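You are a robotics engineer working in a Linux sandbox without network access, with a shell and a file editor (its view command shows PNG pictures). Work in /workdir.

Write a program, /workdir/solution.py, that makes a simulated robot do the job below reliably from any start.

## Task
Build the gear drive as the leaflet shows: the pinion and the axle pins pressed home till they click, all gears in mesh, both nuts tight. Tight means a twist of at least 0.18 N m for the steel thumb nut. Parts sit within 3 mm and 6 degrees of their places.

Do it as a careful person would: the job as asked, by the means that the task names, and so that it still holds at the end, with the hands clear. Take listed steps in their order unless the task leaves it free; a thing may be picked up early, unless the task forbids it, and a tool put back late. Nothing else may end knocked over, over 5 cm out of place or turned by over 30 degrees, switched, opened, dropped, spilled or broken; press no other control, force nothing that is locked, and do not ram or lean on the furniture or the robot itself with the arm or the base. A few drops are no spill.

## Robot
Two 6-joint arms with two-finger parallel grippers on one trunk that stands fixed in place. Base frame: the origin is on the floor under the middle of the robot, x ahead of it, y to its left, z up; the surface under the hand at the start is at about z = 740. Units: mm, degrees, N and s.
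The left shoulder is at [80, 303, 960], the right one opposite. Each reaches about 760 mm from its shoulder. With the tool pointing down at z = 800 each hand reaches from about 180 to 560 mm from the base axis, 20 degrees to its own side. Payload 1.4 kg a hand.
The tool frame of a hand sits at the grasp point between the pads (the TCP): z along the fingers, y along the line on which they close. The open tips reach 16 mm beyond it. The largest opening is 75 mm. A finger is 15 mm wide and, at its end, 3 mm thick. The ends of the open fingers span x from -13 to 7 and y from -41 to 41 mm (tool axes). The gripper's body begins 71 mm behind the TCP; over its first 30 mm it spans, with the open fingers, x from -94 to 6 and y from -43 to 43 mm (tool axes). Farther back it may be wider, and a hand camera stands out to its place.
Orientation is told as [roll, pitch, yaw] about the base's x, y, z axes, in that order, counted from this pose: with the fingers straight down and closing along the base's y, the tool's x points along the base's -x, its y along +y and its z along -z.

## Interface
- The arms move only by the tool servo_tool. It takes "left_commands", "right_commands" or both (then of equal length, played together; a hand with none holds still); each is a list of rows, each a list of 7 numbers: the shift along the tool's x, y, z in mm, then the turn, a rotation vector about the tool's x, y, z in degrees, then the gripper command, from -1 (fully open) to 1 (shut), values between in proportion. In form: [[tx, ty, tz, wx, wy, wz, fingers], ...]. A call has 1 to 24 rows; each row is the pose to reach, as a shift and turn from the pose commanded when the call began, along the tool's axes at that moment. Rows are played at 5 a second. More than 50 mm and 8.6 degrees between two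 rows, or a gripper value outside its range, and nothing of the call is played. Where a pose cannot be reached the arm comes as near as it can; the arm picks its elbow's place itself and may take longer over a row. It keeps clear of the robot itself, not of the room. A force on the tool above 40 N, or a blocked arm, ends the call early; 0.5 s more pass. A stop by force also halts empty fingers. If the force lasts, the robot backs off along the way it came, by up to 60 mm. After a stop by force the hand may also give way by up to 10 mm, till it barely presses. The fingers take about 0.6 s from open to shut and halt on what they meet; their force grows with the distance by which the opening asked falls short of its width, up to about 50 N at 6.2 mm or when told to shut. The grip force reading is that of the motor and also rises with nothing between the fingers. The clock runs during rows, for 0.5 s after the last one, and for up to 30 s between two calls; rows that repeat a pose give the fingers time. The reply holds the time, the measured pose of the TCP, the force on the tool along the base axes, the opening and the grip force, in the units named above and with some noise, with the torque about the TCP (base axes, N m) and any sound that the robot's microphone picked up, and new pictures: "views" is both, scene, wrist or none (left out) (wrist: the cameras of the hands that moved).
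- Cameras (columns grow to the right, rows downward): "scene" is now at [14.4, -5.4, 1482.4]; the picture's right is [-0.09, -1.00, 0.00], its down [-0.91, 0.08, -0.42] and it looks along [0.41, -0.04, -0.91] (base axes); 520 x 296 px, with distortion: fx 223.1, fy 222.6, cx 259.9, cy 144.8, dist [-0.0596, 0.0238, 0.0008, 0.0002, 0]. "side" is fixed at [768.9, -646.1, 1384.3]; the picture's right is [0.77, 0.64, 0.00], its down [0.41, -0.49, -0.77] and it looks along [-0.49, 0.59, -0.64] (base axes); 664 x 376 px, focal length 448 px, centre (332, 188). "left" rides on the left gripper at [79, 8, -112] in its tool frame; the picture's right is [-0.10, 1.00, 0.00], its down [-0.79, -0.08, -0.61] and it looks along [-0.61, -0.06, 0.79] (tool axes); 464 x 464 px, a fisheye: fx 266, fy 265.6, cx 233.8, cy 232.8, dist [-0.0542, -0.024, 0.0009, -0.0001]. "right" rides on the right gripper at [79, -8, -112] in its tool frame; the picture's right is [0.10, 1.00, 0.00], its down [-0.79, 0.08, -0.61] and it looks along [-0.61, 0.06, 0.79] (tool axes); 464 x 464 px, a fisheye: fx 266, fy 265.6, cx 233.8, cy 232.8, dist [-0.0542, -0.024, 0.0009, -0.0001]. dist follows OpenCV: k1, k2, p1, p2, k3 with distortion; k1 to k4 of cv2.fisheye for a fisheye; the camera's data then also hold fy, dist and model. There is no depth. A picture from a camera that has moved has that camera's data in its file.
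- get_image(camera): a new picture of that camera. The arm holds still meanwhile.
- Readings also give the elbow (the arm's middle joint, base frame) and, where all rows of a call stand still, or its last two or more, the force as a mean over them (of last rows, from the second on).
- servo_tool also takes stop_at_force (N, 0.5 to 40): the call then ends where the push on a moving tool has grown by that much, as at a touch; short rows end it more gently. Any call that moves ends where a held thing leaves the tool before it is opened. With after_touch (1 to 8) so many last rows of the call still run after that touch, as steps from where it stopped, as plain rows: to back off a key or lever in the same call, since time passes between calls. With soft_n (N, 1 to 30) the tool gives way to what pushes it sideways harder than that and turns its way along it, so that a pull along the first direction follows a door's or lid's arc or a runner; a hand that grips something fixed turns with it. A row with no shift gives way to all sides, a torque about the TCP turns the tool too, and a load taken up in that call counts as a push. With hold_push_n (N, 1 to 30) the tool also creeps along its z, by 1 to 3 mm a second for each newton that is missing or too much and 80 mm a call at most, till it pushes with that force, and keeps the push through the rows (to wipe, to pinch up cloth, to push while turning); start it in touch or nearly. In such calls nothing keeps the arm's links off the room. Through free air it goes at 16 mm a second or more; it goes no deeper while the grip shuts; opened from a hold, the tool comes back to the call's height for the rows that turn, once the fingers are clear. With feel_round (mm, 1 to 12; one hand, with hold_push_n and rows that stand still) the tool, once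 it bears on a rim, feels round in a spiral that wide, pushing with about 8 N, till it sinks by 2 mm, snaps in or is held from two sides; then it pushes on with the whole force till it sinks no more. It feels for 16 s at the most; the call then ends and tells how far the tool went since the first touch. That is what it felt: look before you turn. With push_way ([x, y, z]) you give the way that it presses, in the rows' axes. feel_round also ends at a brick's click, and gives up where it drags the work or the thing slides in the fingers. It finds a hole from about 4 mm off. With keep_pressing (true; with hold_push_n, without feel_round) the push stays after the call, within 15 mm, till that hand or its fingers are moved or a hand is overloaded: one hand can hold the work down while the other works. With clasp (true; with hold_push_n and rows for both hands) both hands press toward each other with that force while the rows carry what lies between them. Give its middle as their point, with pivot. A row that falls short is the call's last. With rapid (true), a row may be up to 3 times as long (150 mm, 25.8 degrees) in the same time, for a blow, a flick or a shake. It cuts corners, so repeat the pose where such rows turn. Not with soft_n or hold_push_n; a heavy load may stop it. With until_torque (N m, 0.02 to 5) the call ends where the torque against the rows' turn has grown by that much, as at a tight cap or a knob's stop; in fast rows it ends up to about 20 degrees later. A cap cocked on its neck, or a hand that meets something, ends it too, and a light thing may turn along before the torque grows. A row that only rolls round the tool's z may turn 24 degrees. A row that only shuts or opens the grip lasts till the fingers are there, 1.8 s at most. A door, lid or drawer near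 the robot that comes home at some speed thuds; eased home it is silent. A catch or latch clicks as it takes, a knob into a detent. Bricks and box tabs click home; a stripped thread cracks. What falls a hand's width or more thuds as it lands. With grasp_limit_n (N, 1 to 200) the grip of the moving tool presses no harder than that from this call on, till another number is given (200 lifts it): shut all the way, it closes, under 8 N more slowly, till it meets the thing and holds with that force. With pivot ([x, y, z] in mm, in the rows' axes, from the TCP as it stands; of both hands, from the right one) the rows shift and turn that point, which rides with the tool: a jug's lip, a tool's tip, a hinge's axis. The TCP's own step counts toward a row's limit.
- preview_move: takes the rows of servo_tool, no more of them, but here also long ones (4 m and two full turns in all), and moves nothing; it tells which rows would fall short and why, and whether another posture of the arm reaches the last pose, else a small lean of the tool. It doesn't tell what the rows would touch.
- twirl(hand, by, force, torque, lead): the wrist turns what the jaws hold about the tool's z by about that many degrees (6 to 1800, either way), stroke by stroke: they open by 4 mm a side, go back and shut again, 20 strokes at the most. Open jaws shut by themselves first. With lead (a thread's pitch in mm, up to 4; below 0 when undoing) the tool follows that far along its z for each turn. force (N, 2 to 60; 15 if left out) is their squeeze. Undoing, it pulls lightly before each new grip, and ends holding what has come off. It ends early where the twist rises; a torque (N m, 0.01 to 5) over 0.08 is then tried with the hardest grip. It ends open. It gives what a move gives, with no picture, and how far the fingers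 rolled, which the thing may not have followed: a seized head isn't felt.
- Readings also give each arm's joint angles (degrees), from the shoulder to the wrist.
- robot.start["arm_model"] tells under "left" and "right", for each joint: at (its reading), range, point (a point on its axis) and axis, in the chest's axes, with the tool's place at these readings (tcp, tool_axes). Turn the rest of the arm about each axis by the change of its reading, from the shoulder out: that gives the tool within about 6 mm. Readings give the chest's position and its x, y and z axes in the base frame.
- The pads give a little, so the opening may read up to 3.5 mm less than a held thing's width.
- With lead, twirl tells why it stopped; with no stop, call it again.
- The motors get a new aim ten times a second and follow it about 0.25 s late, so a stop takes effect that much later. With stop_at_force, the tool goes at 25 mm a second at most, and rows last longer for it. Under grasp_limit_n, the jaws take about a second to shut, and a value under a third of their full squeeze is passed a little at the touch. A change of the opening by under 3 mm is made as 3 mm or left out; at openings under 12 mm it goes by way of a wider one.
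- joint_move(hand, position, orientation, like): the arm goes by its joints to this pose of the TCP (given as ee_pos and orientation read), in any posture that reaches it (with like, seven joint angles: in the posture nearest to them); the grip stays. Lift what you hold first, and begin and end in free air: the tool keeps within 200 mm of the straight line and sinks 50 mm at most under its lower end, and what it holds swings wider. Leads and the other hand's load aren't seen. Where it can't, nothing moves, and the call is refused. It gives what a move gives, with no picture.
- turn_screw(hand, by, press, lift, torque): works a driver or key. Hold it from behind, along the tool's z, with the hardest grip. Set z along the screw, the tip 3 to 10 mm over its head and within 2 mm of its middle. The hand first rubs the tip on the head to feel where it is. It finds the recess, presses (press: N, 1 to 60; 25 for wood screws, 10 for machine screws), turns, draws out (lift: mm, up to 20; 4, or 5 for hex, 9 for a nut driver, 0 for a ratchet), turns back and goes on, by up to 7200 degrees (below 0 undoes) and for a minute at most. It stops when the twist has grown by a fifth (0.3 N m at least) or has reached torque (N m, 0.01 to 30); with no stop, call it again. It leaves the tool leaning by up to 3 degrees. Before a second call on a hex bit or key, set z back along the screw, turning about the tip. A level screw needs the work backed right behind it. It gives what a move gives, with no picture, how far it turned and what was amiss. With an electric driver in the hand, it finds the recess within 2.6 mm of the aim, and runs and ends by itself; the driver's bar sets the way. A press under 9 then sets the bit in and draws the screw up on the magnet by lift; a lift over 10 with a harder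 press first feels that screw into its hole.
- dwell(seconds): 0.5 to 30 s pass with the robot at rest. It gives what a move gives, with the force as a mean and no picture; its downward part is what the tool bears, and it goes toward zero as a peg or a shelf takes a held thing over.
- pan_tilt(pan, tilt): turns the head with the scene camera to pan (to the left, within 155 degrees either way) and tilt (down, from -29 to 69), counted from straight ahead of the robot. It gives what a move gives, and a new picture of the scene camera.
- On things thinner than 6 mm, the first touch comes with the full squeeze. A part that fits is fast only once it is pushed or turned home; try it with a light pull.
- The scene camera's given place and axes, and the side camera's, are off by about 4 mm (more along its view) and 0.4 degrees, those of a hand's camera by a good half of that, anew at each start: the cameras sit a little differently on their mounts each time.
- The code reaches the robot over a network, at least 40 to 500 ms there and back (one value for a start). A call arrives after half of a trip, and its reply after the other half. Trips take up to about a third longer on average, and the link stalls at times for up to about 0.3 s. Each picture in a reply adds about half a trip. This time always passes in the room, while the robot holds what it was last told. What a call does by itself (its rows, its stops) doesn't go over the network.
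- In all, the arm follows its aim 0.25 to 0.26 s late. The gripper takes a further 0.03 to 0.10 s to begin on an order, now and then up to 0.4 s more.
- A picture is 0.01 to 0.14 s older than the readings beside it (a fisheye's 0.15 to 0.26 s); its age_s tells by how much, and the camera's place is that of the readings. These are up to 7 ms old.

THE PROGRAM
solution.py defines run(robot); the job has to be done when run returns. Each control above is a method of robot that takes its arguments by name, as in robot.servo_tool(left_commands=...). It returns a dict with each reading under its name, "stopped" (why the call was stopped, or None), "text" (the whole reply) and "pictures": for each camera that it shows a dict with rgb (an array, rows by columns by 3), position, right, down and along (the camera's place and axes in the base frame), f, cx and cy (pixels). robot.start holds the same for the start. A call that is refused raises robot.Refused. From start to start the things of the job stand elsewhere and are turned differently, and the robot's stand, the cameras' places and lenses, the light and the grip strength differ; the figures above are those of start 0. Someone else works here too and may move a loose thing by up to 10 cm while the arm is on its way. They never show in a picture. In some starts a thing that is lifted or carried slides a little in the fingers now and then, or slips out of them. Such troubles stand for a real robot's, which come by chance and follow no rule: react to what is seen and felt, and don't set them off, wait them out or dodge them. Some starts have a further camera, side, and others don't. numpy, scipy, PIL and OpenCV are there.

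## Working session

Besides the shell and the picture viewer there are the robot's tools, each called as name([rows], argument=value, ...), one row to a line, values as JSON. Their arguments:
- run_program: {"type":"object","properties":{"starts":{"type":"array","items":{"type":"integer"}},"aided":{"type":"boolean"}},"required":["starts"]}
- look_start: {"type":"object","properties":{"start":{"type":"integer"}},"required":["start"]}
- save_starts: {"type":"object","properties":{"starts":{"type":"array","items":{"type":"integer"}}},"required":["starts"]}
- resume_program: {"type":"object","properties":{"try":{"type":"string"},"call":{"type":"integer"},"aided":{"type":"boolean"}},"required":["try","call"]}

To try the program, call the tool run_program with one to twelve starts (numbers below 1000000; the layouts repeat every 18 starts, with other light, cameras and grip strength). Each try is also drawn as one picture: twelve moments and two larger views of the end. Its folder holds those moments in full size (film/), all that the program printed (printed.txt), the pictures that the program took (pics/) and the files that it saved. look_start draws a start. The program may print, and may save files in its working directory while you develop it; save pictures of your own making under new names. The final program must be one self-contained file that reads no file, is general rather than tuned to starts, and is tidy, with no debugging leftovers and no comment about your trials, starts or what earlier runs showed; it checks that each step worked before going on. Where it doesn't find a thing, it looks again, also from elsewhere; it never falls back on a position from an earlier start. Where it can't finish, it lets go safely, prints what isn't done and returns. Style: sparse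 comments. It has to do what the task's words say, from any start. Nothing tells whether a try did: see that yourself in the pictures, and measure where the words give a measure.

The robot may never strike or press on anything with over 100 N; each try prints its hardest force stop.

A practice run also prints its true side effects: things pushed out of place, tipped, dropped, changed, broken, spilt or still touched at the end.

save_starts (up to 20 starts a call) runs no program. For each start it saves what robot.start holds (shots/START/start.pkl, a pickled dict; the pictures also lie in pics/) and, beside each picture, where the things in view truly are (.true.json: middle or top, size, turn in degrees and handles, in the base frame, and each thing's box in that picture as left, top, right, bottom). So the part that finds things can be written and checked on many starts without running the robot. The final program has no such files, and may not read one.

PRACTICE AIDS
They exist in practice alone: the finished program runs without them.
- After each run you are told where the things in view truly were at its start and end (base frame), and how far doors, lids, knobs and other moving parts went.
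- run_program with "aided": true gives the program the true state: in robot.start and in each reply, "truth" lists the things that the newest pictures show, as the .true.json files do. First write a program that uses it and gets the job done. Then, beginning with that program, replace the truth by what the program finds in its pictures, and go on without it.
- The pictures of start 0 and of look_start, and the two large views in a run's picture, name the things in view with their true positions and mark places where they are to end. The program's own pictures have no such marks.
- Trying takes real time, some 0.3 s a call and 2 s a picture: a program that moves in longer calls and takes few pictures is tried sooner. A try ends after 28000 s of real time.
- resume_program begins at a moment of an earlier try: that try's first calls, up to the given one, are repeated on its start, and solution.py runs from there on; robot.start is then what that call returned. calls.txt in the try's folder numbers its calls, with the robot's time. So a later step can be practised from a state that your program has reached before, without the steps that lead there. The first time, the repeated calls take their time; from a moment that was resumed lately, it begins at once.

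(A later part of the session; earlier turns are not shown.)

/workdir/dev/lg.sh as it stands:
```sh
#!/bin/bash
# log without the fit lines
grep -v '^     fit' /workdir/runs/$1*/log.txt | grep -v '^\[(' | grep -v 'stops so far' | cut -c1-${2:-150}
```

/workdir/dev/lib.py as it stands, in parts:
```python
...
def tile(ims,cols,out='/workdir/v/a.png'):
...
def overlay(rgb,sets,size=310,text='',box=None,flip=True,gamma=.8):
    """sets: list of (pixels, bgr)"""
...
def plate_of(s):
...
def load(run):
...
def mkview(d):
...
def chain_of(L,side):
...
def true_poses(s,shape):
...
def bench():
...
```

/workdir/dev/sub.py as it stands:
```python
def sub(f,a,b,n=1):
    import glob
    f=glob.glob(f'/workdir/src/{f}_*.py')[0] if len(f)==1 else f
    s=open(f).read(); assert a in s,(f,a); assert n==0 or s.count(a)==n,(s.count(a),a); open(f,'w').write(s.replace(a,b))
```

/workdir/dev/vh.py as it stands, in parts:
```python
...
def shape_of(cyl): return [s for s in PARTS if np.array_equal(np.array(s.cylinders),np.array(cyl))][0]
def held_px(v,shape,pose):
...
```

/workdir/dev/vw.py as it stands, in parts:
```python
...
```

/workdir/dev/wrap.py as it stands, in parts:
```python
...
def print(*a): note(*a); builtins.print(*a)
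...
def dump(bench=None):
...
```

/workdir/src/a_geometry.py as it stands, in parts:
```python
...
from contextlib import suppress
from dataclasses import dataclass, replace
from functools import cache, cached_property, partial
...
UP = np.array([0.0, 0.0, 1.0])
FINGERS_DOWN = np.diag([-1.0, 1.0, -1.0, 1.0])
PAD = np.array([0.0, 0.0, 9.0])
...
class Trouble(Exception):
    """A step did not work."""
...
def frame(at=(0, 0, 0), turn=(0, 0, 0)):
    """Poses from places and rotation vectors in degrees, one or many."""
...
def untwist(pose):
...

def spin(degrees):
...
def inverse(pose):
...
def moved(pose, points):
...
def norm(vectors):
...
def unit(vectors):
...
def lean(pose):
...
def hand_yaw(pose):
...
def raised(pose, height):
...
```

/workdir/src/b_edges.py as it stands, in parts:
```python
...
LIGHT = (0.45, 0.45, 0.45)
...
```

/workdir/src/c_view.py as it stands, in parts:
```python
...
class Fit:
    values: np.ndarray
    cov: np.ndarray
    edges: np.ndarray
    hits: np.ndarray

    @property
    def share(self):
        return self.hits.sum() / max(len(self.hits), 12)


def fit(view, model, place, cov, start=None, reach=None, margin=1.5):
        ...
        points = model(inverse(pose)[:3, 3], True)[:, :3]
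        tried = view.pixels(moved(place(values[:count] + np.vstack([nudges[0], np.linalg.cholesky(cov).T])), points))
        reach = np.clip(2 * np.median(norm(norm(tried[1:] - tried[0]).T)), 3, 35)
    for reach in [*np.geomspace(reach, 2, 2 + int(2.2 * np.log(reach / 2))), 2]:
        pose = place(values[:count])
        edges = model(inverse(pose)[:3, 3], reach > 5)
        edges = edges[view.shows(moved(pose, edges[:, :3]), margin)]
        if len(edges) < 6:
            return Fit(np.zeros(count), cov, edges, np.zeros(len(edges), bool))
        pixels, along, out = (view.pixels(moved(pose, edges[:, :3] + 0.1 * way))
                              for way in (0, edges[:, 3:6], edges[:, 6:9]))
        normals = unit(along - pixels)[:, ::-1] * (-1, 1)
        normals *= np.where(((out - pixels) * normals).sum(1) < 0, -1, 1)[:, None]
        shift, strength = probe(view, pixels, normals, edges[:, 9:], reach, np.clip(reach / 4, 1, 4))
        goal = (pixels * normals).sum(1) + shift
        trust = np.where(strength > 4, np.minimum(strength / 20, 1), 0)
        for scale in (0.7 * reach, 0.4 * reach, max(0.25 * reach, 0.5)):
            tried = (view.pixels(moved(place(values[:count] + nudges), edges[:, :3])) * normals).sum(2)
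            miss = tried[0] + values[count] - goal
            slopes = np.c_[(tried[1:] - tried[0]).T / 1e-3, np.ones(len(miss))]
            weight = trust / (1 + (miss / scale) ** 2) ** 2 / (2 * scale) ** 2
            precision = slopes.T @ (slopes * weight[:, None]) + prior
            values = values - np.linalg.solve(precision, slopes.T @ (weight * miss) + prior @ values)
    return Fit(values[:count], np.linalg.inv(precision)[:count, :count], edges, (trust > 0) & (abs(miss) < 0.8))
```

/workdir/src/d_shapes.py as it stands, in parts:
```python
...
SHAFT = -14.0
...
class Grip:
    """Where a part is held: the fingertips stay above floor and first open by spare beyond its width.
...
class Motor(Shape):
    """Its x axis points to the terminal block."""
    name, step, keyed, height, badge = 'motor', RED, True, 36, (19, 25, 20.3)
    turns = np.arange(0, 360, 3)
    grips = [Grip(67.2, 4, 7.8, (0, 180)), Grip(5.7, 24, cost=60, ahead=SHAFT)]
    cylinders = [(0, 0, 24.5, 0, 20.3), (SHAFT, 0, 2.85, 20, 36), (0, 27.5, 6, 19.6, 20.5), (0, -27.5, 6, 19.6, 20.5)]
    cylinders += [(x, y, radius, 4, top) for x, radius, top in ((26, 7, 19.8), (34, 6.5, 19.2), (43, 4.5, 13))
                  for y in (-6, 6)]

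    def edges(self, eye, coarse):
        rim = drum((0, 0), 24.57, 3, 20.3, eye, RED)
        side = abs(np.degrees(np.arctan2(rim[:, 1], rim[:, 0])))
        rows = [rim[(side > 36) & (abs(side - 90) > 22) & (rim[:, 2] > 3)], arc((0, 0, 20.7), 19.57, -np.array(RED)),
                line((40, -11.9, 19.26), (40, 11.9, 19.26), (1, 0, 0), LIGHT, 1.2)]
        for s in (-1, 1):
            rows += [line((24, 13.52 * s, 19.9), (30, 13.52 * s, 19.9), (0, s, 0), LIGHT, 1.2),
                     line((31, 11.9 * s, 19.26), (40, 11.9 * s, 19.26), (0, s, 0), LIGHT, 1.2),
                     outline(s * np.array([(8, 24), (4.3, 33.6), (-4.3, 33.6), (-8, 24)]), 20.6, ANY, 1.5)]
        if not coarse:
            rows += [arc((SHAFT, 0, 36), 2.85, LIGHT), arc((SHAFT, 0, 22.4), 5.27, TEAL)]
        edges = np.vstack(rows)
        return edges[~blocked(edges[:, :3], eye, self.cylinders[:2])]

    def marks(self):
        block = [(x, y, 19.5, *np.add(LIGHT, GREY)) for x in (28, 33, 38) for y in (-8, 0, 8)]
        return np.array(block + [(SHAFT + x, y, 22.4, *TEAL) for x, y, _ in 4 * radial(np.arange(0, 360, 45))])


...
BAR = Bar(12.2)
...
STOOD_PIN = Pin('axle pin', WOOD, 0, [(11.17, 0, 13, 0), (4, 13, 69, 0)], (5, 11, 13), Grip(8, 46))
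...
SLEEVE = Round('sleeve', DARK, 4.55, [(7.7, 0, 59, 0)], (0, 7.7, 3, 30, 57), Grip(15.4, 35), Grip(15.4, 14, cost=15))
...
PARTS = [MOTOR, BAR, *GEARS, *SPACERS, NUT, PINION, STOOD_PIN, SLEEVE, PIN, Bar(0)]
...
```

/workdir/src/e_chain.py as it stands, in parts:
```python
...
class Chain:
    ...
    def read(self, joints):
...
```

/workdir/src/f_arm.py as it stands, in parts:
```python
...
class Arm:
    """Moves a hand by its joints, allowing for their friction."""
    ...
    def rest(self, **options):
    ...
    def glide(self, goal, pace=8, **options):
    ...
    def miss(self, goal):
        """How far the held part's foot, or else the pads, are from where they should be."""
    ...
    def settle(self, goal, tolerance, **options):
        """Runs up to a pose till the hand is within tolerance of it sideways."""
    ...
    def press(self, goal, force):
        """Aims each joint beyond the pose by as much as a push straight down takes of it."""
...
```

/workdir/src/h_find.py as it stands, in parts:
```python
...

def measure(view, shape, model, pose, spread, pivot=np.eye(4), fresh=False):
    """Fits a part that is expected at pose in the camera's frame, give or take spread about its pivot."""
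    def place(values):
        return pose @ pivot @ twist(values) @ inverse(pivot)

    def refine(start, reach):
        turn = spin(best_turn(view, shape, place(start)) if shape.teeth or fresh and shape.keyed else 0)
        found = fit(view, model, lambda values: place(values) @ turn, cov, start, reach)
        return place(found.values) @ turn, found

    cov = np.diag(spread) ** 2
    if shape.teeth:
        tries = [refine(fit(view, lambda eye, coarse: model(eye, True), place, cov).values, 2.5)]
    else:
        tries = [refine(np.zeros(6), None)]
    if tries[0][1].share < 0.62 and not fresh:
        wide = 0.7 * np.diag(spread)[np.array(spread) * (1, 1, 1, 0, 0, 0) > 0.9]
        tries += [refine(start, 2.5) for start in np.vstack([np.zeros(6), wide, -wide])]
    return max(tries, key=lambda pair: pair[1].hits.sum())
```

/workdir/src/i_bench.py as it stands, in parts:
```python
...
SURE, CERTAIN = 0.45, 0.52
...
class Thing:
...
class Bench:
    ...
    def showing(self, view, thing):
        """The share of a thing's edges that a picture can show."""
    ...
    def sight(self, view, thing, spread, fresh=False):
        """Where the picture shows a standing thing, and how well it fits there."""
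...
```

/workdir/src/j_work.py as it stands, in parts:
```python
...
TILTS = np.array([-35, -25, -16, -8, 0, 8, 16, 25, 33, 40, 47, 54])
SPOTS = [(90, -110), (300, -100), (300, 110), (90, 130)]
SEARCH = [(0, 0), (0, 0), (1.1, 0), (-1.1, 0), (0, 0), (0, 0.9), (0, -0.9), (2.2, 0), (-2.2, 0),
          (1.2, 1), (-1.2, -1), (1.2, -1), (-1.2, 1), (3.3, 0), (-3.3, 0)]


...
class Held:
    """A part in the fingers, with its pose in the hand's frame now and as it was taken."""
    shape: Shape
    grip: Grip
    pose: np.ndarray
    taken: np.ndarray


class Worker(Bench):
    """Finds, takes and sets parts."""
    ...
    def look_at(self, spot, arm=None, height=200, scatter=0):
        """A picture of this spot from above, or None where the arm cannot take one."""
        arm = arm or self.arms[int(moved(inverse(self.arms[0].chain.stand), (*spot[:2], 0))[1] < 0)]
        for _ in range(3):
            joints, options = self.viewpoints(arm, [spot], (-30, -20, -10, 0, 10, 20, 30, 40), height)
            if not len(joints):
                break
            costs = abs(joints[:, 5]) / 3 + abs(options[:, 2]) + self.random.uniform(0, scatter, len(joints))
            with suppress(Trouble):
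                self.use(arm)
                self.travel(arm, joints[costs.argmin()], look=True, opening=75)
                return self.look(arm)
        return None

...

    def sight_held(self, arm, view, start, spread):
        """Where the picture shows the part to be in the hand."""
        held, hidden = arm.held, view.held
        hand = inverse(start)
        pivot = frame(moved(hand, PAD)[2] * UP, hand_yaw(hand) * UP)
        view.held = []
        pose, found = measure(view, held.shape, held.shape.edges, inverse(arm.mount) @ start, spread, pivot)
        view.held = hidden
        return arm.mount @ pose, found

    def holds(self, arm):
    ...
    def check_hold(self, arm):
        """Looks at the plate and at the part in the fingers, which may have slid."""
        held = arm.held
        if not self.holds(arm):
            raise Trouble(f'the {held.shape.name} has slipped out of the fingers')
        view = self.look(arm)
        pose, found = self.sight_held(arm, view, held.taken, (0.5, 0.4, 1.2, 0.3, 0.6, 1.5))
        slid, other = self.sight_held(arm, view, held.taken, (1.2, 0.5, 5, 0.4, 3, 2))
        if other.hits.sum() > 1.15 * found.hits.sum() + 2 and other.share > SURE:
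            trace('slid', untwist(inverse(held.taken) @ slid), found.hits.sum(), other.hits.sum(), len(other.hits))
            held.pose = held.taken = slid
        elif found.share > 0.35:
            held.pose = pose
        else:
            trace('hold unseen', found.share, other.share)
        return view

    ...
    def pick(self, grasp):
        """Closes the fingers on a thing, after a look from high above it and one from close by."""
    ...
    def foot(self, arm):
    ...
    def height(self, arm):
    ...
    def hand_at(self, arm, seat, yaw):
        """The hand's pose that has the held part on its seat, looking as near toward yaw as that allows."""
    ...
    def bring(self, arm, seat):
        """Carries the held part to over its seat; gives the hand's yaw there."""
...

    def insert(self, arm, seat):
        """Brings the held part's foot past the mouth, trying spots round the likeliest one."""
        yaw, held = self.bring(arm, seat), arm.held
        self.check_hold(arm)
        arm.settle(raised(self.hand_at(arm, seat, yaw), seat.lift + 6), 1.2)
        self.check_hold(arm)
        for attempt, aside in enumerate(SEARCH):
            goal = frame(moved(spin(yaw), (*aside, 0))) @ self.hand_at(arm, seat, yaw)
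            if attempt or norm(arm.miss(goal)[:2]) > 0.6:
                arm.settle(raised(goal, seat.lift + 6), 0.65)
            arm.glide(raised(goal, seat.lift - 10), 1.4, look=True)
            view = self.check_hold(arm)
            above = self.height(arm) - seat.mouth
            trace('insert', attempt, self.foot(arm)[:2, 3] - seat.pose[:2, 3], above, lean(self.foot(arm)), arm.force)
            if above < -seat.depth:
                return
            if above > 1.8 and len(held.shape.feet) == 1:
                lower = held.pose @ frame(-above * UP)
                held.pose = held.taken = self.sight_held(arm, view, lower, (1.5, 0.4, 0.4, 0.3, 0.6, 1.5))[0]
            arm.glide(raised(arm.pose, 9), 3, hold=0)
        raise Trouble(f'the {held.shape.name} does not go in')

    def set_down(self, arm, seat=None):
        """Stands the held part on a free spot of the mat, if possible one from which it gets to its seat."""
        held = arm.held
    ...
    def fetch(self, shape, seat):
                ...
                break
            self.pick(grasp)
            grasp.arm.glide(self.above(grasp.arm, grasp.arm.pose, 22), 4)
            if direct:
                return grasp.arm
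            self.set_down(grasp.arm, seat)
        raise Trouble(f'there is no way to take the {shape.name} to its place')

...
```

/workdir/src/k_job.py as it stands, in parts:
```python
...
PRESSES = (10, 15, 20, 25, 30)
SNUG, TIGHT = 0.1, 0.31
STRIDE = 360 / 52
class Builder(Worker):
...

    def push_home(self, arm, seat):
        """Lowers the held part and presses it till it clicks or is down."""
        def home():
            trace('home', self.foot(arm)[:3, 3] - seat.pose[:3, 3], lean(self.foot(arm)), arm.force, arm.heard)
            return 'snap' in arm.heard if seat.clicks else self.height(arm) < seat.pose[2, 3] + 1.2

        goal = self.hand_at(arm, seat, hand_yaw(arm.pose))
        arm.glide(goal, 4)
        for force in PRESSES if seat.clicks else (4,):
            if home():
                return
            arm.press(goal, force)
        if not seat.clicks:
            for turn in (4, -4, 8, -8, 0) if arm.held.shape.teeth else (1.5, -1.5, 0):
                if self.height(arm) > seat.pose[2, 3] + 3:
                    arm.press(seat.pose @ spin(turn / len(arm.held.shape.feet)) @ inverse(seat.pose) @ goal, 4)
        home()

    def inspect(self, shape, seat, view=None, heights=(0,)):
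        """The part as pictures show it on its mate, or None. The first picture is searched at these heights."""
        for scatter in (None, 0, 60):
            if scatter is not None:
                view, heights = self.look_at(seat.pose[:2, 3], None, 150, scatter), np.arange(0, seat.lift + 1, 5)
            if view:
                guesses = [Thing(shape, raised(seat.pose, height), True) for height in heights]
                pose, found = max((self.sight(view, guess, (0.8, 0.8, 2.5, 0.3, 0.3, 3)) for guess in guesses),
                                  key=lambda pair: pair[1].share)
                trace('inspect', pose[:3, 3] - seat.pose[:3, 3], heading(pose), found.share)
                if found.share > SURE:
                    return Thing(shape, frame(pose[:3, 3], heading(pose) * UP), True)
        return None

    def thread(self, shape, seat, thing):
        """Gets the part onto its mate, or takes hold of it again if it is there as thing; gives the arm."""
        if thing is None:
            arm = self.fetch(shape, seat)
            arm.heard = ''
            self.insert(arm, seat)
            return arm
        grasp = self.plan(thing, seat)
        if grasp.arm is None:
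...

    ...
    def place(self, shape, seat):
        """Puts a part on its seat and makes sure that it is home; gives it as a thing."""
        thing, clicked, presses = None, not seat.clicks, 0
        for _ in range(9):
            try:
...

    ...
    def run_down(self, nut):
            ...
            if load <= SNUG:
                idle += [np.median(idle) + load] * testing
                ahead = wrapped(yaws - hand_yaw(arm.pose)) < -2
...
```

View /workdir/v/a.png

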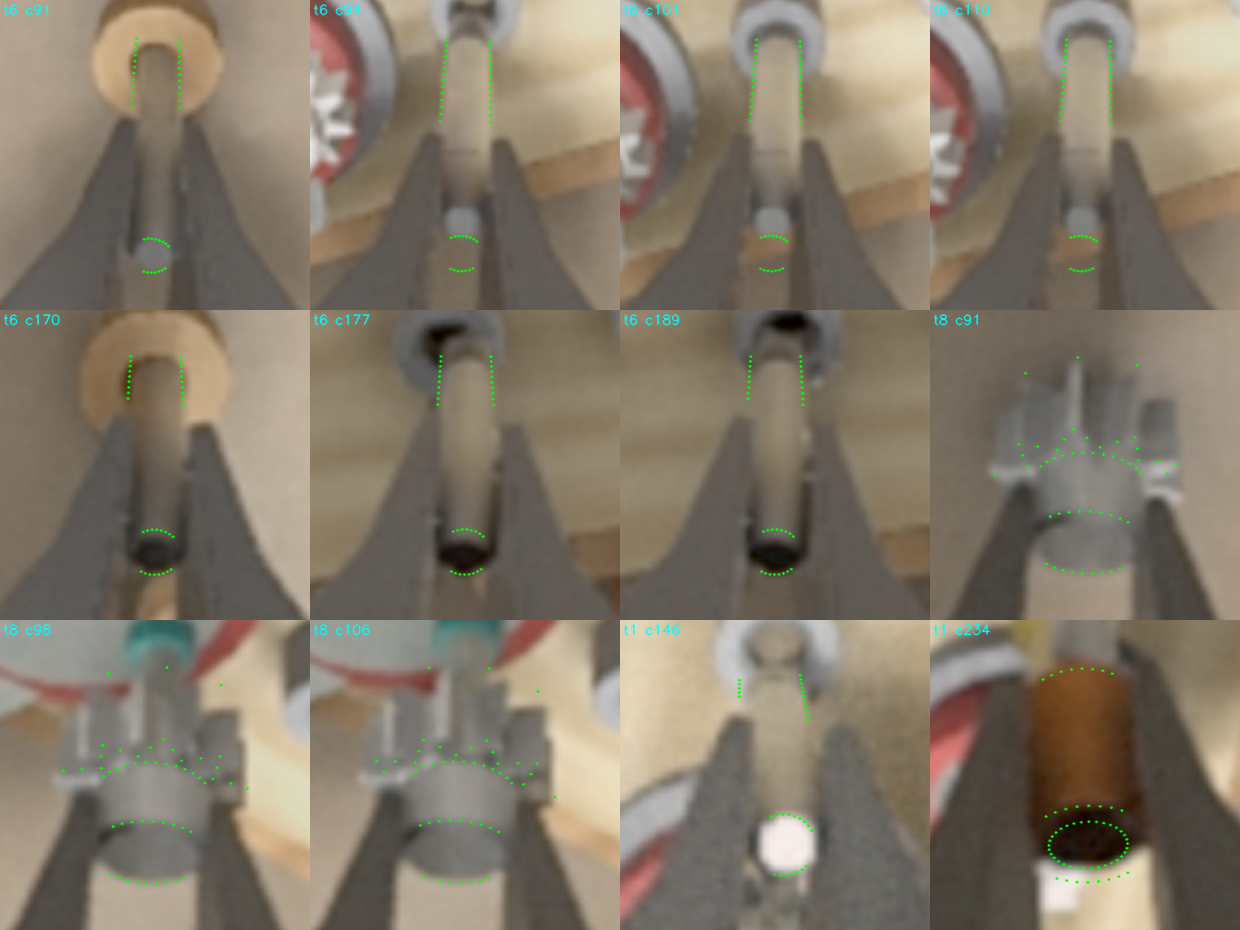

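```bash
cd /workdir; cat > dev/p1.py <<'E'
exec(open('dev/sub.py').read())
sub('k', "idle += [np.median(idle) + load] * testing", "idle += [np.median(idle) + load] if testing else []")
sub('a', "from dataclasses import", "from copy import copy\nfrom dataclasses import")
sub('h', '''def measure(view, shape, model, pose, spread, pivot=np.eye(4), fresh=False):
    """Fits a part that is expected at pose in the camera's frame, give or take spread about its pivot."""''',
'''def measure(view, shape, model, pose, spread, pivot=np.eye(4), fresh=False, scan=()):
    """Fits a part that is expected at pose in the camera's frame, give or take spread about its pivot.

    The fit is also started from each shift in scan.
    """''')
sub('h', '''    if tries[0][1].share < 0.62 and not fresh:
''', '''    if len(scan):
        tries += [refine(np.r_[shift, 0, 0, 0], 2) for shift in scan]
    elif tries[0][1].share < 0.62 and not fresh:
''')
sub('j', '''    def sight_held(self, arm, view, start, spread):
        """Where the picture shows the part to be in the hand."""
        held, hidden = arm.held, view.held
        hand = inverse(start)
        pivot = frame(moved(hand, PAD)[2] * UP, hand_yaw(hand) * UP)
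        view.held = []
        pose, found = measure(view, held.shape, held.shape.edges, inverse(arm.mount) @ start, spread, pivot)
        view.held = hidden
        return arm.mount @ pose, found
''', '''    def sight_held(self, arm, view, start, spread, scan=()):
        """Where the picture shows the part to be in the hand, in whose shade a pale part may look dark."""
        def model(eye, coarse):
            edges = shape.edges(eye, coarse)
            edges[:, 9:] *= coarse or shape.step != LIGHT
            return edges

        shape, hand, view = arm.held.shape, inverse(start), copy(view)
        pivot = frame(moved(hand, PAD)[2] * UP, hand_yaw(hand) * UP)
        view.held, view.opening = [], view.opening + 1.4
        pose, found = measure(view, shape, model, inverse(arm.mount) @ start, spread, pivot, scan=scan)
        return arm.mount @ pose, found
''')
sub('j', "(1.2, 0.5, 5, 0.4, 3, 2))", "(1.2, 0.5, 5, 0.4, 3, 2), ALONG)")
sub('j', "SPOTS = [", "ALONG = np.outer(np.arange(-12, 5, 1.5), UP)\nACROSS = np.outer(np.arange(-6, 6.1, 1.2), (1, 0, 0))\nSPOTS = [")
E
python3 dev/p1.py; cat > dev/t11.py <<'E'
exec(open('/workdir/dev/vh.py').read().split("if __name__")[0])
# re-runs the in-hand check on logged views; lists where it differs from what was chosen then
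def trace(*a): pass
W=Worker.__new__(Worker); out=[]; n_all=0; t0=time.time()
for r in sys.argv[1:]:
    L=load(r+'/'); V=L['views']; taken=None
    for n,d in enumerate(V[:-1]):
        if not (V[n+1]['held']): taken=None; continue
        logged,cyl=V[n+1]['held'][0]; shape=shape_of(cyl)
        if not d['held']: taken=logged; continue
        v=mkview(d); v.on_robot=frame((1e4,0,1e4)); arm=Arm.__new__(Arm); arm.mount=d['mount']; arm.opening=d['opening']
        arm.held=Held(shape,shape.grips[0],taken,taken); W.look=lambda a: v; W.holds=lambda a: True
        W.check_hold(arm); taken=arm.held.taken; n_all+=1
        diff=moved(inverse(logged)@arm.held.pose,shape.feet[0])-shape.feet[0] if shape.keyed else (inverse(logged)@arm.held.pose)[:3,3]
        if norm(diff)>1.2: out.append((r,d['call'],shape.name,diff,v.rgb,held_px(v,shape,logged),held_px(v,shape,arm.held.pose))); print(r,d['call'],shape.name,diff.round(1))
print(n_all,len(out),time.time()-t0); pickle.dump(out,open(f'/workdir/v/t11_{sys.argv[1]}.pkl','wb'))
E
python3 dev/t11.py 027_start1 027_start2 027_start3 027_start5 > v/o1.txt & python3 dev/t11.py 027_start6 027_start7 027_start8 026_start12 026_start0 > v/o2.txt; wait; cat v/o1.txt v/o2.txt | cut -c5-
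```

```text
start3 118 pinion [-0.   0.1 -3.1]
start3 120 pinion [-0.2  0.  -3.2]
start3 125 pinion [-0.1 -0.1  1.6]
start3 129 pinion [ 0.1 -0.2 -8.6]
start3 133 pinion [ 0.1  0.1 -8.2]
start3 137 pinion [ 0.2  0.1 -8.2]
start3 140 pinion [-0.1  0.  -8.1]
start3 144 pinion [ 0.2  0.2 -8.3]
start3 150 pinion [ -0.6  -0.4 -13. ]
start3 154 pinion [ -0.6  -0.4 -13.2]
start3 157 pinion [  0.5  -0.5 -13. ]
start3 161 pinion [  0.6  -0.4 -13.1]
start3 164 pinion [ -0.1   0.6 -12.8]
start3 169 pinion [ -0.1   0.6 -13. ]
start3 173 pinion [ -0.3  -0.6 -12.8]
start3 176 pinion [  0.9  -0.2 -12.3]
start3 232 axle pin [ 0.4 -0.2 -6.4]
start3 234 axle pin [ 0.4 -0.3 -6.4]
start3 251 axle pin [ 0.7 -0.6 -1.1]
start3 254 axle pin [ 0.7 -0.7 -1. ]
start3 290 orange spacer [ 0.1  0.  -1.6]
start5 119 axle pin [ 0.3 -1.  -1.2]
start5 121 axle pin [ 0.3 -1.1 -1.2]
23 36.589715242385864
start6 94 axle pin [ 0.3  0.1 -5.2]
start6 97 axle pin [ 0.2  0.1 -5.4]
start6 101 axle pin [ 0.2  0.2 -5.3]
start6 104 axle pin [ 0.4  0.3 -6.6]
start6 110 axle pin [ 0.5  0.4 -6. ]
start6 116 axle pin [ 0.5  0.3 -6.2]
start6 120 axle pin [0.1 0.1 1.7]
start6 126 axle pin [0.1 0.  1.6]
start6 131 axle pin [0.1 0.1 1.7]
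start6 134 axle pin [0.1 0.  1.6]
start6 155 axle pin [-0.1  0.  -5.6]
start6 189 axle pin [-0.4  0.1 -6.4]
start7 100 axle pin [-0.  -0.  -5.6]
start7 123 axle pin [ 0.4  0.3 -6.4]
start12 107 axle pin [-0.7 -0.4 -6.7]
15 36.78737545013428
```

```bash
cd /workdir; cat > dev/t12.py <<'E'
exec(open('/workdir/dev/lib.py').read())
O=[o for f in glob.glob('/workdir/v/t11_*.pkl') for o in pickle.load(open(f,'rb'))]; ims=[]
for a in sys.argv[1:]:
    s,c=a.split(':')
    for r,call,name,diff,rgb,old,new in O:
        if r.endswith('start'+s) and call==int(c): ims.append(overlay(rgb,[(old,(0,0,255)),(new,(0,255,0))],text=f'{a} {diff.round(1)}',flip=False,gamma=.6))
tile(ims,4)
E
python3 dev/t12.py 3:118 3:125 3:129 3:232 3:251 5:119 6:94 6:155 6:189 7:100 7:123 12:107
```

```text
(no output)
```

View /workdir/v/a.png

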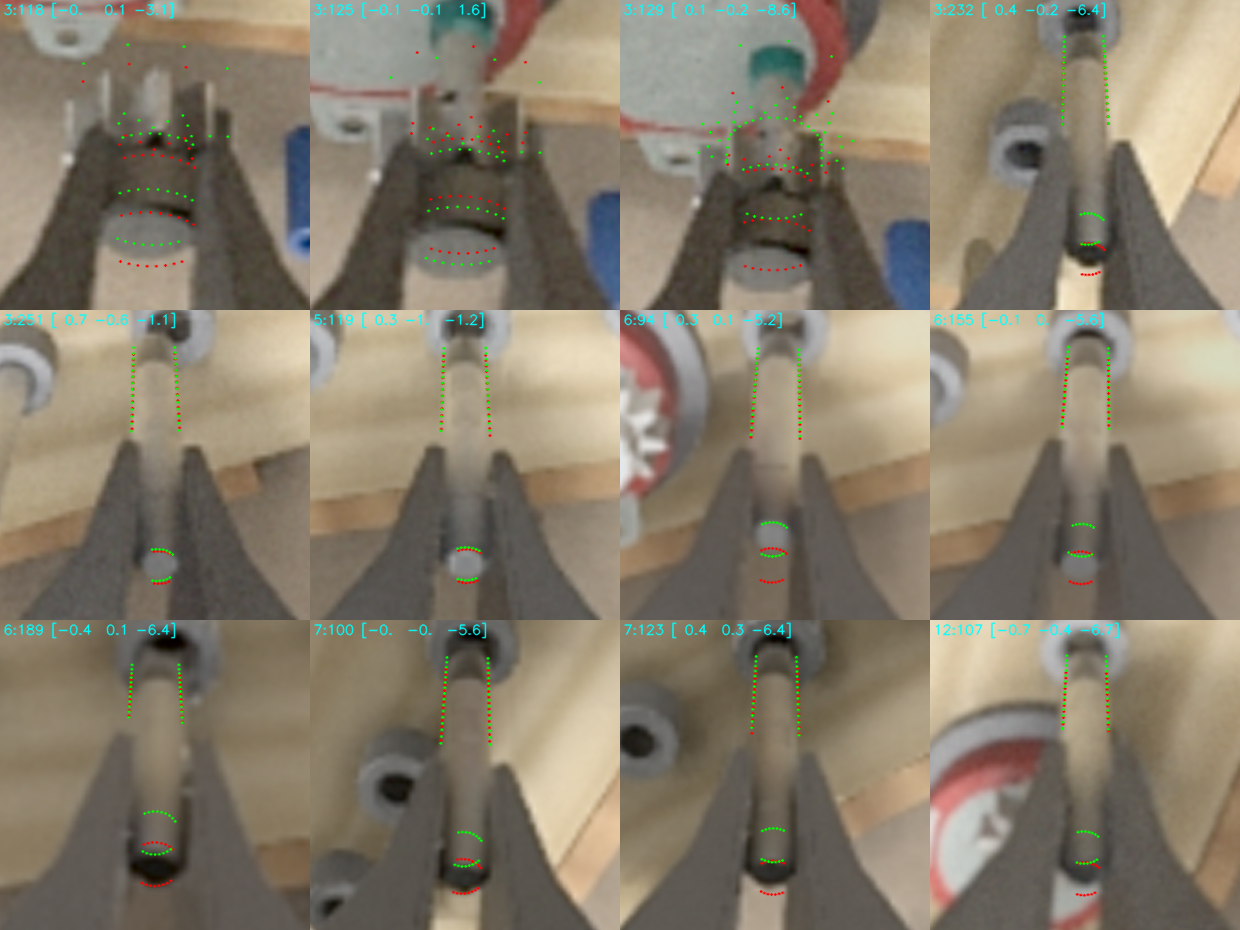

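```bash
cd /workdir; cat > dev/p1.py <<'E'
exec(open('dev/sub.py').read())
sub('c', '''    hits: np.ndarray

    @property
    def share(self):
        return self.hits.sum() / max(len(self.hits), 12)
''', '''    support: np.ndarray

    @property
    def hits(self):
        return self.support > 0

    @property
    def share(self):
        return self.hits.sum() / max(len(self.hits), 12)

    @property
    def score(self):
        """How much speaks for the model's height: upright edges do not count."""
        return self.support @ (1 - abs(self.edges[:, 5]))
''')
sub('c', "edges, np.zeros(len(edges), bool))", "edges, np.zeros(len(edges)))")
sub('c', "edges, (trust > 0) & (abs(miss) < 0.8))", "edges, trust * (abs(miss) < 0.8))")
sub('h', "    return max(tries, key=lambda pair: pair[1].hits.sum())", "    return max(tries, key=lambda pair: pair[1].score if len(scan) else pair[1].hits.sum())")
sub('j', "if other.hits.sum() > 1.15 * found.hits.sum() + 2 and other.share > SURE:", "if other.score > 1.3 * found.score + 2 and other.share > SURE:")
sub('j', "found.hits.sum(), other.hits.sum(), len(other.hits))", "found.score, other.score, other.share)")
E
python3 dev/p1.py; sed -i 's/^def trace(\*a): pass/def trace(*a): print("      ",d["call"],*[np.round(x,1) if not isinstance(x,str) else x for x in a])/' dev/t11.py; python3 dev/t11.py 027_start1 027_start2 027_start3 027_start5 > v/o1.txt & python3 dev/t11.py 027_start6 027_start7 027_start8 026_start12 026_start0 > v/o2.txt; wait; cat v/o1.txt v/o2.txt | cut -c5-
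```

```text
   146 slid [-0.4  0.  -2.9  0.  -0.   0. ] 8.0 19.0 0.7
   231 hold unseen 0.3 0.4
   234 hold unseen 0.3 0.4
   118 slid [ -0.4   0.1   2.7  -0.5   1.9 -73.4] 10.8 19.3 0.5
start3 125 pinion [ 0.3 -0.1  4.3]
start3 129 pinion [ 0.3 -0.1  4.3]
start3 133 pinion [-0.2  0.3  4.6]
start3 137 pinion [-0.2  0.2  4.6]
start3 140 pinion [ 0.1 -0.5  4.2]
start3 144 pinion [0.4 0.8 4.2]
start3 150 pinion [-1.  -0.5  4.1]
start3 154 pinion [-1.  -0.6  4.1]
start3 157 pinion [ 0.9 -0.9  4.2]
start3 161 pinion [ 0.9 -0.9  4.2]
start3 164 pinion [-0.2  1.2  4.3]
start3 169 pinion [-0.1  1.3  4.2]
start3 173 pinion [-0.7 -1.2  4.5]
start3 176 pinion [ 1.7 -0.3  4.8]
   232 slid [ 0.4 -0.4 -6.3 -0.1  0.1  0. ] 9.1 17.3 0.7
start3 232 axle pin [ 0.4 -0.2 -6.4]
start3 234 axle pin [ 0.4 -0.3 -6.4]
   251 slid [ 0.7 -0.6 -1.  -0.9 -0.8 -0. ] 10.7 17.0 0.7
start3 251 axle pin [ 0.7 -0.6 -1.1]
start3 254 axle pin [ 0.7 -0.7 -1. ]
   290 hold unseen 0.3 0.4
start3 290 orange spacer [ 0.1  0.  -1.6]
   119 slid [ 0.2 -1.1 -1.4 -1.3 -0.3 -0. ] 10.0 22.0 0.9
start5 119 axle pin [ 0.3 -1.  -1.2]
start5 121 axle pin [ 0.3 -1.1 -1.2]
21 37.3802547454834
   94 slid [-0.1  0.5 -9.3  0.7 -0.9  0. ] 3.6 13.0 0.7
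start6 94 axle pin [ 0.3  0.1 -5.2]
start6 97 axle pin [ 0.2  0.1 -5.4]
start6 101 axle pin [ 0.2  0.2 -5.3]
start6 104 axle pin [ 0.2  0.2 -5.5]
start6 110 axle pin [ 0.2  0.2 -5.3]
start6 116 axle pin [ 0.2  0.1 -5.4]
   120 slid [-0.4 -0.1 -1.6 -0.2  0.5 -0. ] 12.0 21.0 0.9
start6 120 axle pin [-0.4 -0.3  1.3]
start6 126 axle pin [-0.4 -0.2  1.5]
start6 131 axle pin [-0.4 -0.2  1.5]
start6 134 axle pin [-0.4 -0.2  1.4]
   120 hold unseen 0.3 0.4
start7 140 axle pin [1.5 0.9 0.5]
start7 143 axle pin [1.4 0.9 0.6]
start12 107 axle pin [-0.2 -0.1 -1.6]
13 36.567410707473755
```

```bash
cd /workdir; cat > dev/p1.py <<'E'
exec(open('dev/sub.py').read())
sub('h', "pair[1].score if len(scan) else pair[1].hits.sum())", "pair[1].score / (30 + norm(pair[1].values[:3])) if len(scan) else pair[1].hits.sum())")
sub('j', "ALONG = np.outer(np.arange(-12, 5, 1.5), UP)\nACROSS = np.outer(np.arange(-6, 6.1, 1.2), (1, 0, 0))\n", "SLIDES = np.outer(np.arange(-10.5, 5, 1.5), UP)\n")
sub('j', '''SEARCH = [(0, 0), (0, 0), (1.1, 0), (-1.1, 0), (0, 0), (0, 0.9), (0, -0.9), (2.2, 0), (-2.2, 0),
          (1.2, 1), (-1.2, -1), (1.2, -1), (-1.2, 1), (3.3, 0), (-3.3, 0)]
''', '')
sub('j', '''    """A part in the fingers, with its pose in the hand's frame now and as it was taken."""
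    shape: Shape
    grip: Grip
    pose: np.ndarray
    taken: np.ndarray
''', '''    """A part in the fingers, with its pose in the hand's frame now and as it was taken, or as it was last felt."""
    shape: Shape
    grip: Grip
    pose: np.ndarray
    taken: np.ndarray
    felt: bool = False
''')
sub('j', '''        slid, other = self.sight_held(arm, view, held.taken, (1.2, 0.5, 5, 0.4, 3, 2), ALONG)
        if other.score > 1.3 * found.score + 2 and other.share > SURE:
''', '''        slid, other = self.sight_held(arm, view, held.taken, (1.2, 0.5, 5, 0.4, 3, 2), SLIDES)
        far = norm(other.values[:3]) > 2 or abs(other.values[4]) > 2
        if far and other.score > 1.3 * found.score + 2 and other.share > SURE and not held.felt:
''')
s=open('src/j_work.py').read()
a=s.index('    def insert(self, arm, seat):'); b=s.index('    def set_down(self')
open('src/j_work.py','w').write(s[:a]+s[b:])
sub('j', '''        for _ in range(3):
            arm.glide(grasp.pose, 3)
            if arm.miss(grasp.pose)[2] > -1.2:
                break
''', '''        sag = 0
        for attempt in range(3):
            arm.glide(raised(grasp.pose, sag), 3)
            below = arm.miss(grasp.pose)[2]
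            if below > 1.5 and grip.floor > 5 and attempt < 2:
                sag += below
                arm.glide(raised(grasp.pose, 8), 3, hold=0)
            elif below > -1.2:
                break
''')
sub('d', "Grip(5.7, 24, cost=60, ahead=SHAFT)", "Grip(5.7, 25, cost=60, ahead=SHAFT)")
s=open('src/k_job.py').read()
a=s.index('    def push_home(self, arm, seat):'); b=s.index('    def inspect(self')
s=s[:a]+'''    def push_home(self, arm, seat):
        """Lowers the held part and presses it till it clicks or is down; tells whether it is safe to let go."""
        def over():
            trace('home', self.foot(arm)[:3, 3] - seat.pose[:3, 3], lean(self.foot(arm)), arm.force, arm.heard)
            return self.height(arm) - seat.pose[2, 3]

        shape, goal = arm.held.shape, self.hand_at(arm, seat, hand_yaw(arm.pose))
        with suppress(Trouble):
            arm.glide(goal, 4)
            if seat.clicks:
                for force in PRESSES:
                    if 'snap' not in arm.heard:
                        arm.press(goal, force)
            elif over() > 1.2:
                for turn in (0, 4, -4, 8, -8, 0) if shape.teeth else (0, 1.5, -1.5, 0):
                    arm.press(seat.pose @ spin(turn / len(shape.feet)) @ inverse(seat.pose) @ goal, 4)
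                    if over() < 3:
                        break
        return over() < max(2.5, seat.lift - 11) or 'snap' in arm.heard

    def feel_height(self, arm, seat):
        """Corrects the part's pose in the hand while it stands on the mouth.

        The more aslant it is seen, the more a wrong height has also put it off sideways.
        """
        held, above = arm.held, self.height(arm) - seat.mouth
        if abs(above) > 1.8 and len(held.shape.feet) == 1:
            reach = 1 + lean(FINGERS_DOWN @ held.pose) / 5
            scan = np.outer(np.linspace(-reach, reach, 2 * int(reach) + 1), (1, 0, 0))
            lower = held.pose @ frame(-above * UP)
            held.pose = held.taken = self.sight_held(arm, arm.view(), lower, (reach, 0.4, 0.4, 0.3, 0.6, 1.5), scan)[0]
            held.felt = True
            trace('felt', above, untwist(inverse(lower) @ held.pose))

    def insert(self, arm, seat):
        """Brings the held part past the mouth, trying spots round the likeliest one, and pushes it down."""
        yaw = self.bring(arm, seat)
        self.check_hold(arm)
        arm.settle(raised(self.hand_at(arm, seat, yaw), seat.lift + 6), 1.2)
        self.check_hold(arm)
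        for attempt, aside in enumerate(SEARCH):
            goal = frame(moved(spin(yaw), (*aside, 0))) @ self.hand_at(arm, seat, yaw)
            if attempt or norm(arm.miss(goal)[:2]) > 0.6:
                arm.settle(raised(goal, seat.lift + 6), 0.65)
            for depth in (10, 14):
                arm.glide(raised(goal, seat.lift - depth), 1.4, look=True)
                if not 1 < seat.mouth - self.height(arm) < seat.depth:
                    break
            self.check_hold(arm)
            trace('insert', attempt, self.foot(arm)[:2, 3] - seat.pose[:2, 3], self.height(arm) - seat.mouth, lean(self.foot(arm)), arm.force)
            if self.height(arm) < seat.mouth - seat.depth:
                if self.push_home(arm, seat):
                    return
                arm.rest(look=True)
            self.feel_height(arm, seat)
            arm.glide(raised(arm.pose, max(9, seat.mouth + 7 - self.height(arm))), 3, hold=0)
        raise Trouble(f'the {arm.held.shape.name} does not go in')

'''+s[b:]
s=s.replace('''        """Gets the part onto its mate, or takes hold of it again if it is there as thing; gives the arm."""''','''        """Gets the part down on its mate, taking hold of it again if it is there as thing; gives the arm."""''')
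s=s.replace('''        self.pick(grasp)
        return grasp.arm

    def fallen_on''','''        self.pick(grasp)
        grasp.arm.heard = ''
        self.push_home(grasp.arm, seat)
        return grasp.arm

    def fallen_on''')
s=s.replace('''                with suppress(Trouble):
                    self.push_home(arm, seat)
                clicked,''','''                clicked,''')
s=s.replace("SNUG, TIGHT =",'''SEARCH = [(0, 0), (0, 0), (1.2, 0), (-1.2, 0), (0, 0), (2.4, 0), (-2.4, 0), (0, 1), (0, -1), (3.6, 0), (-3.6, 0),
          (1.4, 1), (-1.4, -1), (1.4, -1), (-1.4, 1), (4.8, 0), (-4.8, 0)]
SNUG, TIGHT =''')
open('src/k_job.py','w').write(s)
E
python3 dev/p1.py; dev/lg.sh 027_start3 | sed -n '1,14p;/\[36[0-9]\]/p'; python3 dev/vw.py 027_start3 58 76 232 f
```

```text
STEP the motor 146.0 37
   [61] plan False 36.68 right 0 25
   [62] TROUBLE the motor is not where it was
   [64] plan False 56.05 right 0 40
   [65] TROUBLE the motor is not where it was
   [67] plan False 76.74 right 0 25
   [68] TROUBLE the motor is not where it was
   [70] plan False 85.38 right 0 47
   [71] TROUBLE the motor is not where it was
   [73] plan False 85.57 right 165 -16
   [81] grip [ 1.52 -0.56 -1.2 ] [-0.03  0.09  0.45]
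   [90] plan True 17.4 right 180 0
   [95] grip [-1.31  0.89 -0.25] [-0.15 -0.27  0.62]
   [104] insert 0 [-0.17  0.5 ] -8.37 0.23 [ 0.33 -0.03  2.14]
   [363] TROUBLE the blue gear is not where it was
   [365] plan True 82.62 left 60 40
   [366] TROUBLE the blue gear is not where it was
   [368] plan True 83.89 left 45 33
```

View /workdir/v/a.png

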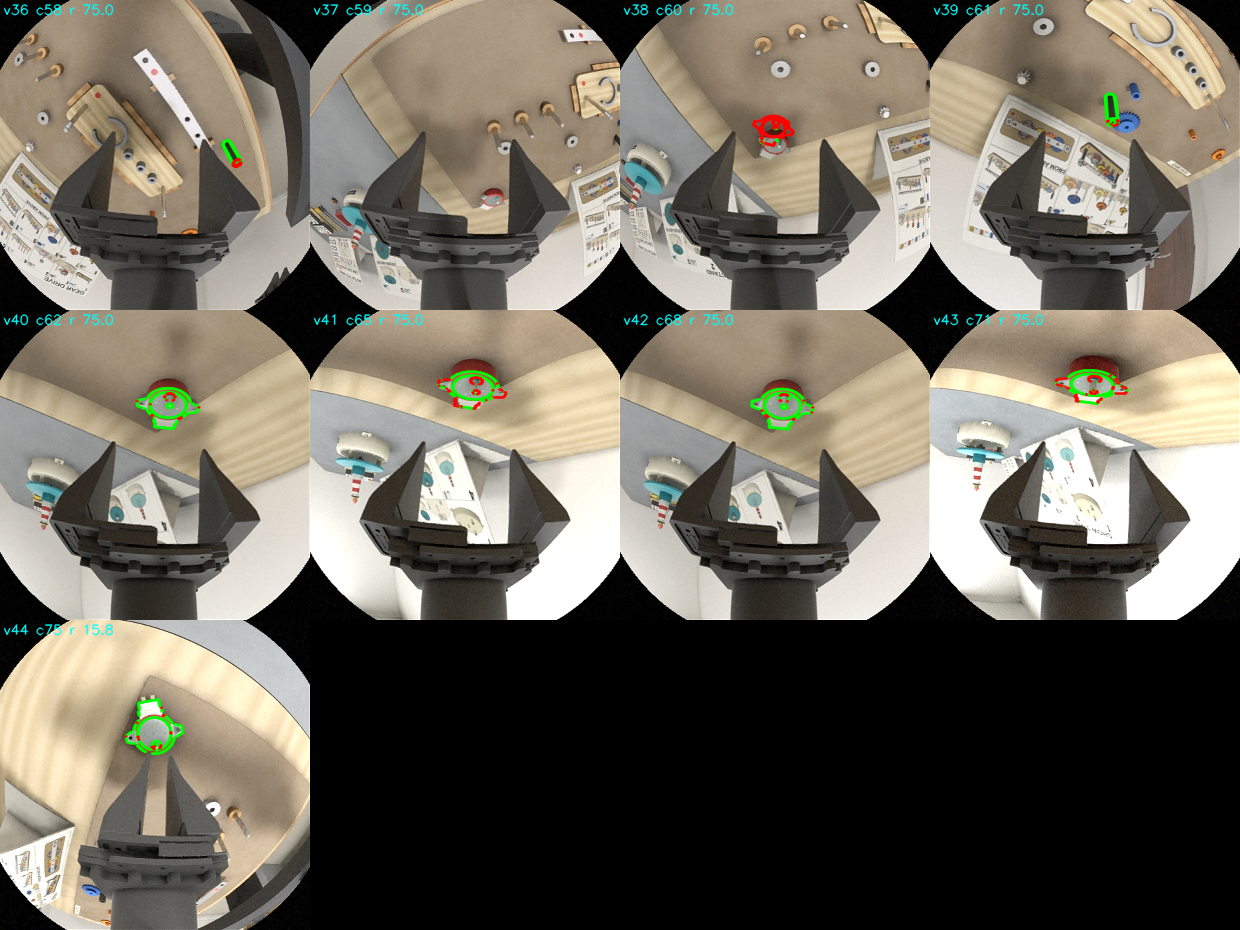

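```bash
cd /workdir; cat > dev/t13.py <<'E'
exec(open('/workdir/dev/lib.py').read())
rows=[]
for r in sys.argv[2:]:
    s=int(r.split('start')[1]); L=load(r+'/'); b=bench(); base=inverse(plate_of(s))
    T=[Thing(sh,p) for sh in PARTS[:-2] for p in true_poses(s,sh)]
    for n,d in enumerate(L['views']):
        if d['held'] or n<10: continue
        v=mkview(d); v.on_robot=inverse(base)@v.pose; c=chain_of(L,d['side'])
        for t in T:
            dist=norm(v.pose[:3,3]-t.pose[:3,3])
            if dist<175 and t.shape not in (BAR,SLEEVE,STOOD_PIN) and b.showing(v,t)>0.7:
                p,f=b.sight(v,t,(4,4,4,.2,.2,3),False)
                if f.share>0.6 and norm(p[:3,3]-t.pose[:3,3])<15:
                    hand=v.pose@inverse(v.mount); sh=moved(base,c.points[0]); out=unit((t.pose[:3,3]-sh)*(1,1,0)); e=p[:3,3]-t.pose[:3,3]
                    plate=any(F['n']==n and F['who']=='sight_plate' and F['hits'].sum()>40 for F in L['fits'])
                    rows.append((s,d['call'],d['side'][0],t.shape.name,norm((t.pose[:3,3]-sh)[:2]),norm(t.pose[:2,3]),d['joints'][2],lean(hand@FINGERS_DOWN),e@out,np.cross(out,e)[2],e[2],np.sqrt(f.cov[2,2]),plate))
pickle.dump(rows,open(sys.argv[1],'wb'))
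E
python3 dev/t13.py v/r1.pkl 027_start1 027_start2 027_start3 027_start5 026_start4 & python3 dev/t13.py v/r2.pkl 027_start6 027_start7 027_start8 026_start12 026_start0; wait; python3 - <<'E'
exec(open('/workdir/dev/lib.py').read())
R=pickle.load(open('v/r1.pkl','rb'))+pickle.load(open('v/r2.pkl','rb')); A=np.array([r[4:] for r in R],float); names=np.array([r[3] for r in R])
print(len(R))
for n in sorted(set(names)): m=(names==n); print(n,m.sum(),'z mean/sd',A[m,6].mean().round(1),A[m,6].std().round(1),'fit sd',A[m,7].mean().round(1))
for lo,hi in ((0,150),(150,250),(250,330),(330,500)):
    m=(A[:,1]>lo)&(A[:,1]<=hi); print('from plate',lo,hi,m.sum(),A[m,4:7].mean(0).round(1),A[m,4:7].std(0).round(1))
for lo,hi in ((0,300),(300,400),(400,500),(500,700)):
    m=(A[:,0]>lo)&(A[:,0]<=hi); print('reach',lo,hi,m.sum(),A[m,4:7].mean(0).round(1),A[m,4:7].std(0).round(1))
for k in (0,1): m=A[:,8]==k; print('plate seen',k,m.sum(),A[m,4:7].mean(0).round(1),A[m,4:7].std(0).round(1))
for r in R:
    if abs(r[10])>3.2: print(*[round(float(x),1) if not isinstance(x,(str,int)) else x for x in r])
E
```

```text
142
blue gear 23 z mean/sd 0.2 0.7 fit sd 0.7
blue spacer 5 z mean/sd -0.9 0.2 fit sd 1.0
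motor 16 z mean/sd -1.0 0.6 fit sd 0.4
orange gear 18 z mean/sd 0.4 0.4 fit sd 0.8
orange spacer 9 z mean/sd -0.8 0.9 fit sd 1.7
pinion 10 z mean/sd -0.1 0.7 fit sd 1.8
thumb nut 31 z mean/sd 0.8 1.2 fit sd 1.2
yellow gear 22 z mean/sd 0.8 0.7 fit sd 0.6
yellow spacer 8 z mean/sd -0.2 0.9 fit sd 1.9
from plate 0 150 17 [-0.2 -0.3 -0.7] [1.  0.5 0.6]
from plate 150 250 50 [ 0.1 -0.1 -0.2] [0.9 1.1 1. ]
from plate 250 330 23 [-0.1 -0.4  0.6] [0.8 1.1 1.2]
from plate 330 500 52 [0.4 0.  0.6] [0.9 1.  0.8]
reach 0 300 26 [ 0.4 -0.3  0.6] [0.8 0.8 0.8]
reach 300 400 27 [ 0.1 -0.3  0.6] [0.8 0.9 1.1]
reach 400 500 45 [ 0.2 -0.   0.1] [1.  1.  0.9]
reach 500 700 44 [-0.  -0.  -0.3] [0.9 1.2 1.1]
plate seen 0 76 [ 0.2 -0.2  0.2] [0.9 1.  0.9]
plate seen 1 66 [ 0.1 -0.1  0.2] [0.9 1.  1.1]
```

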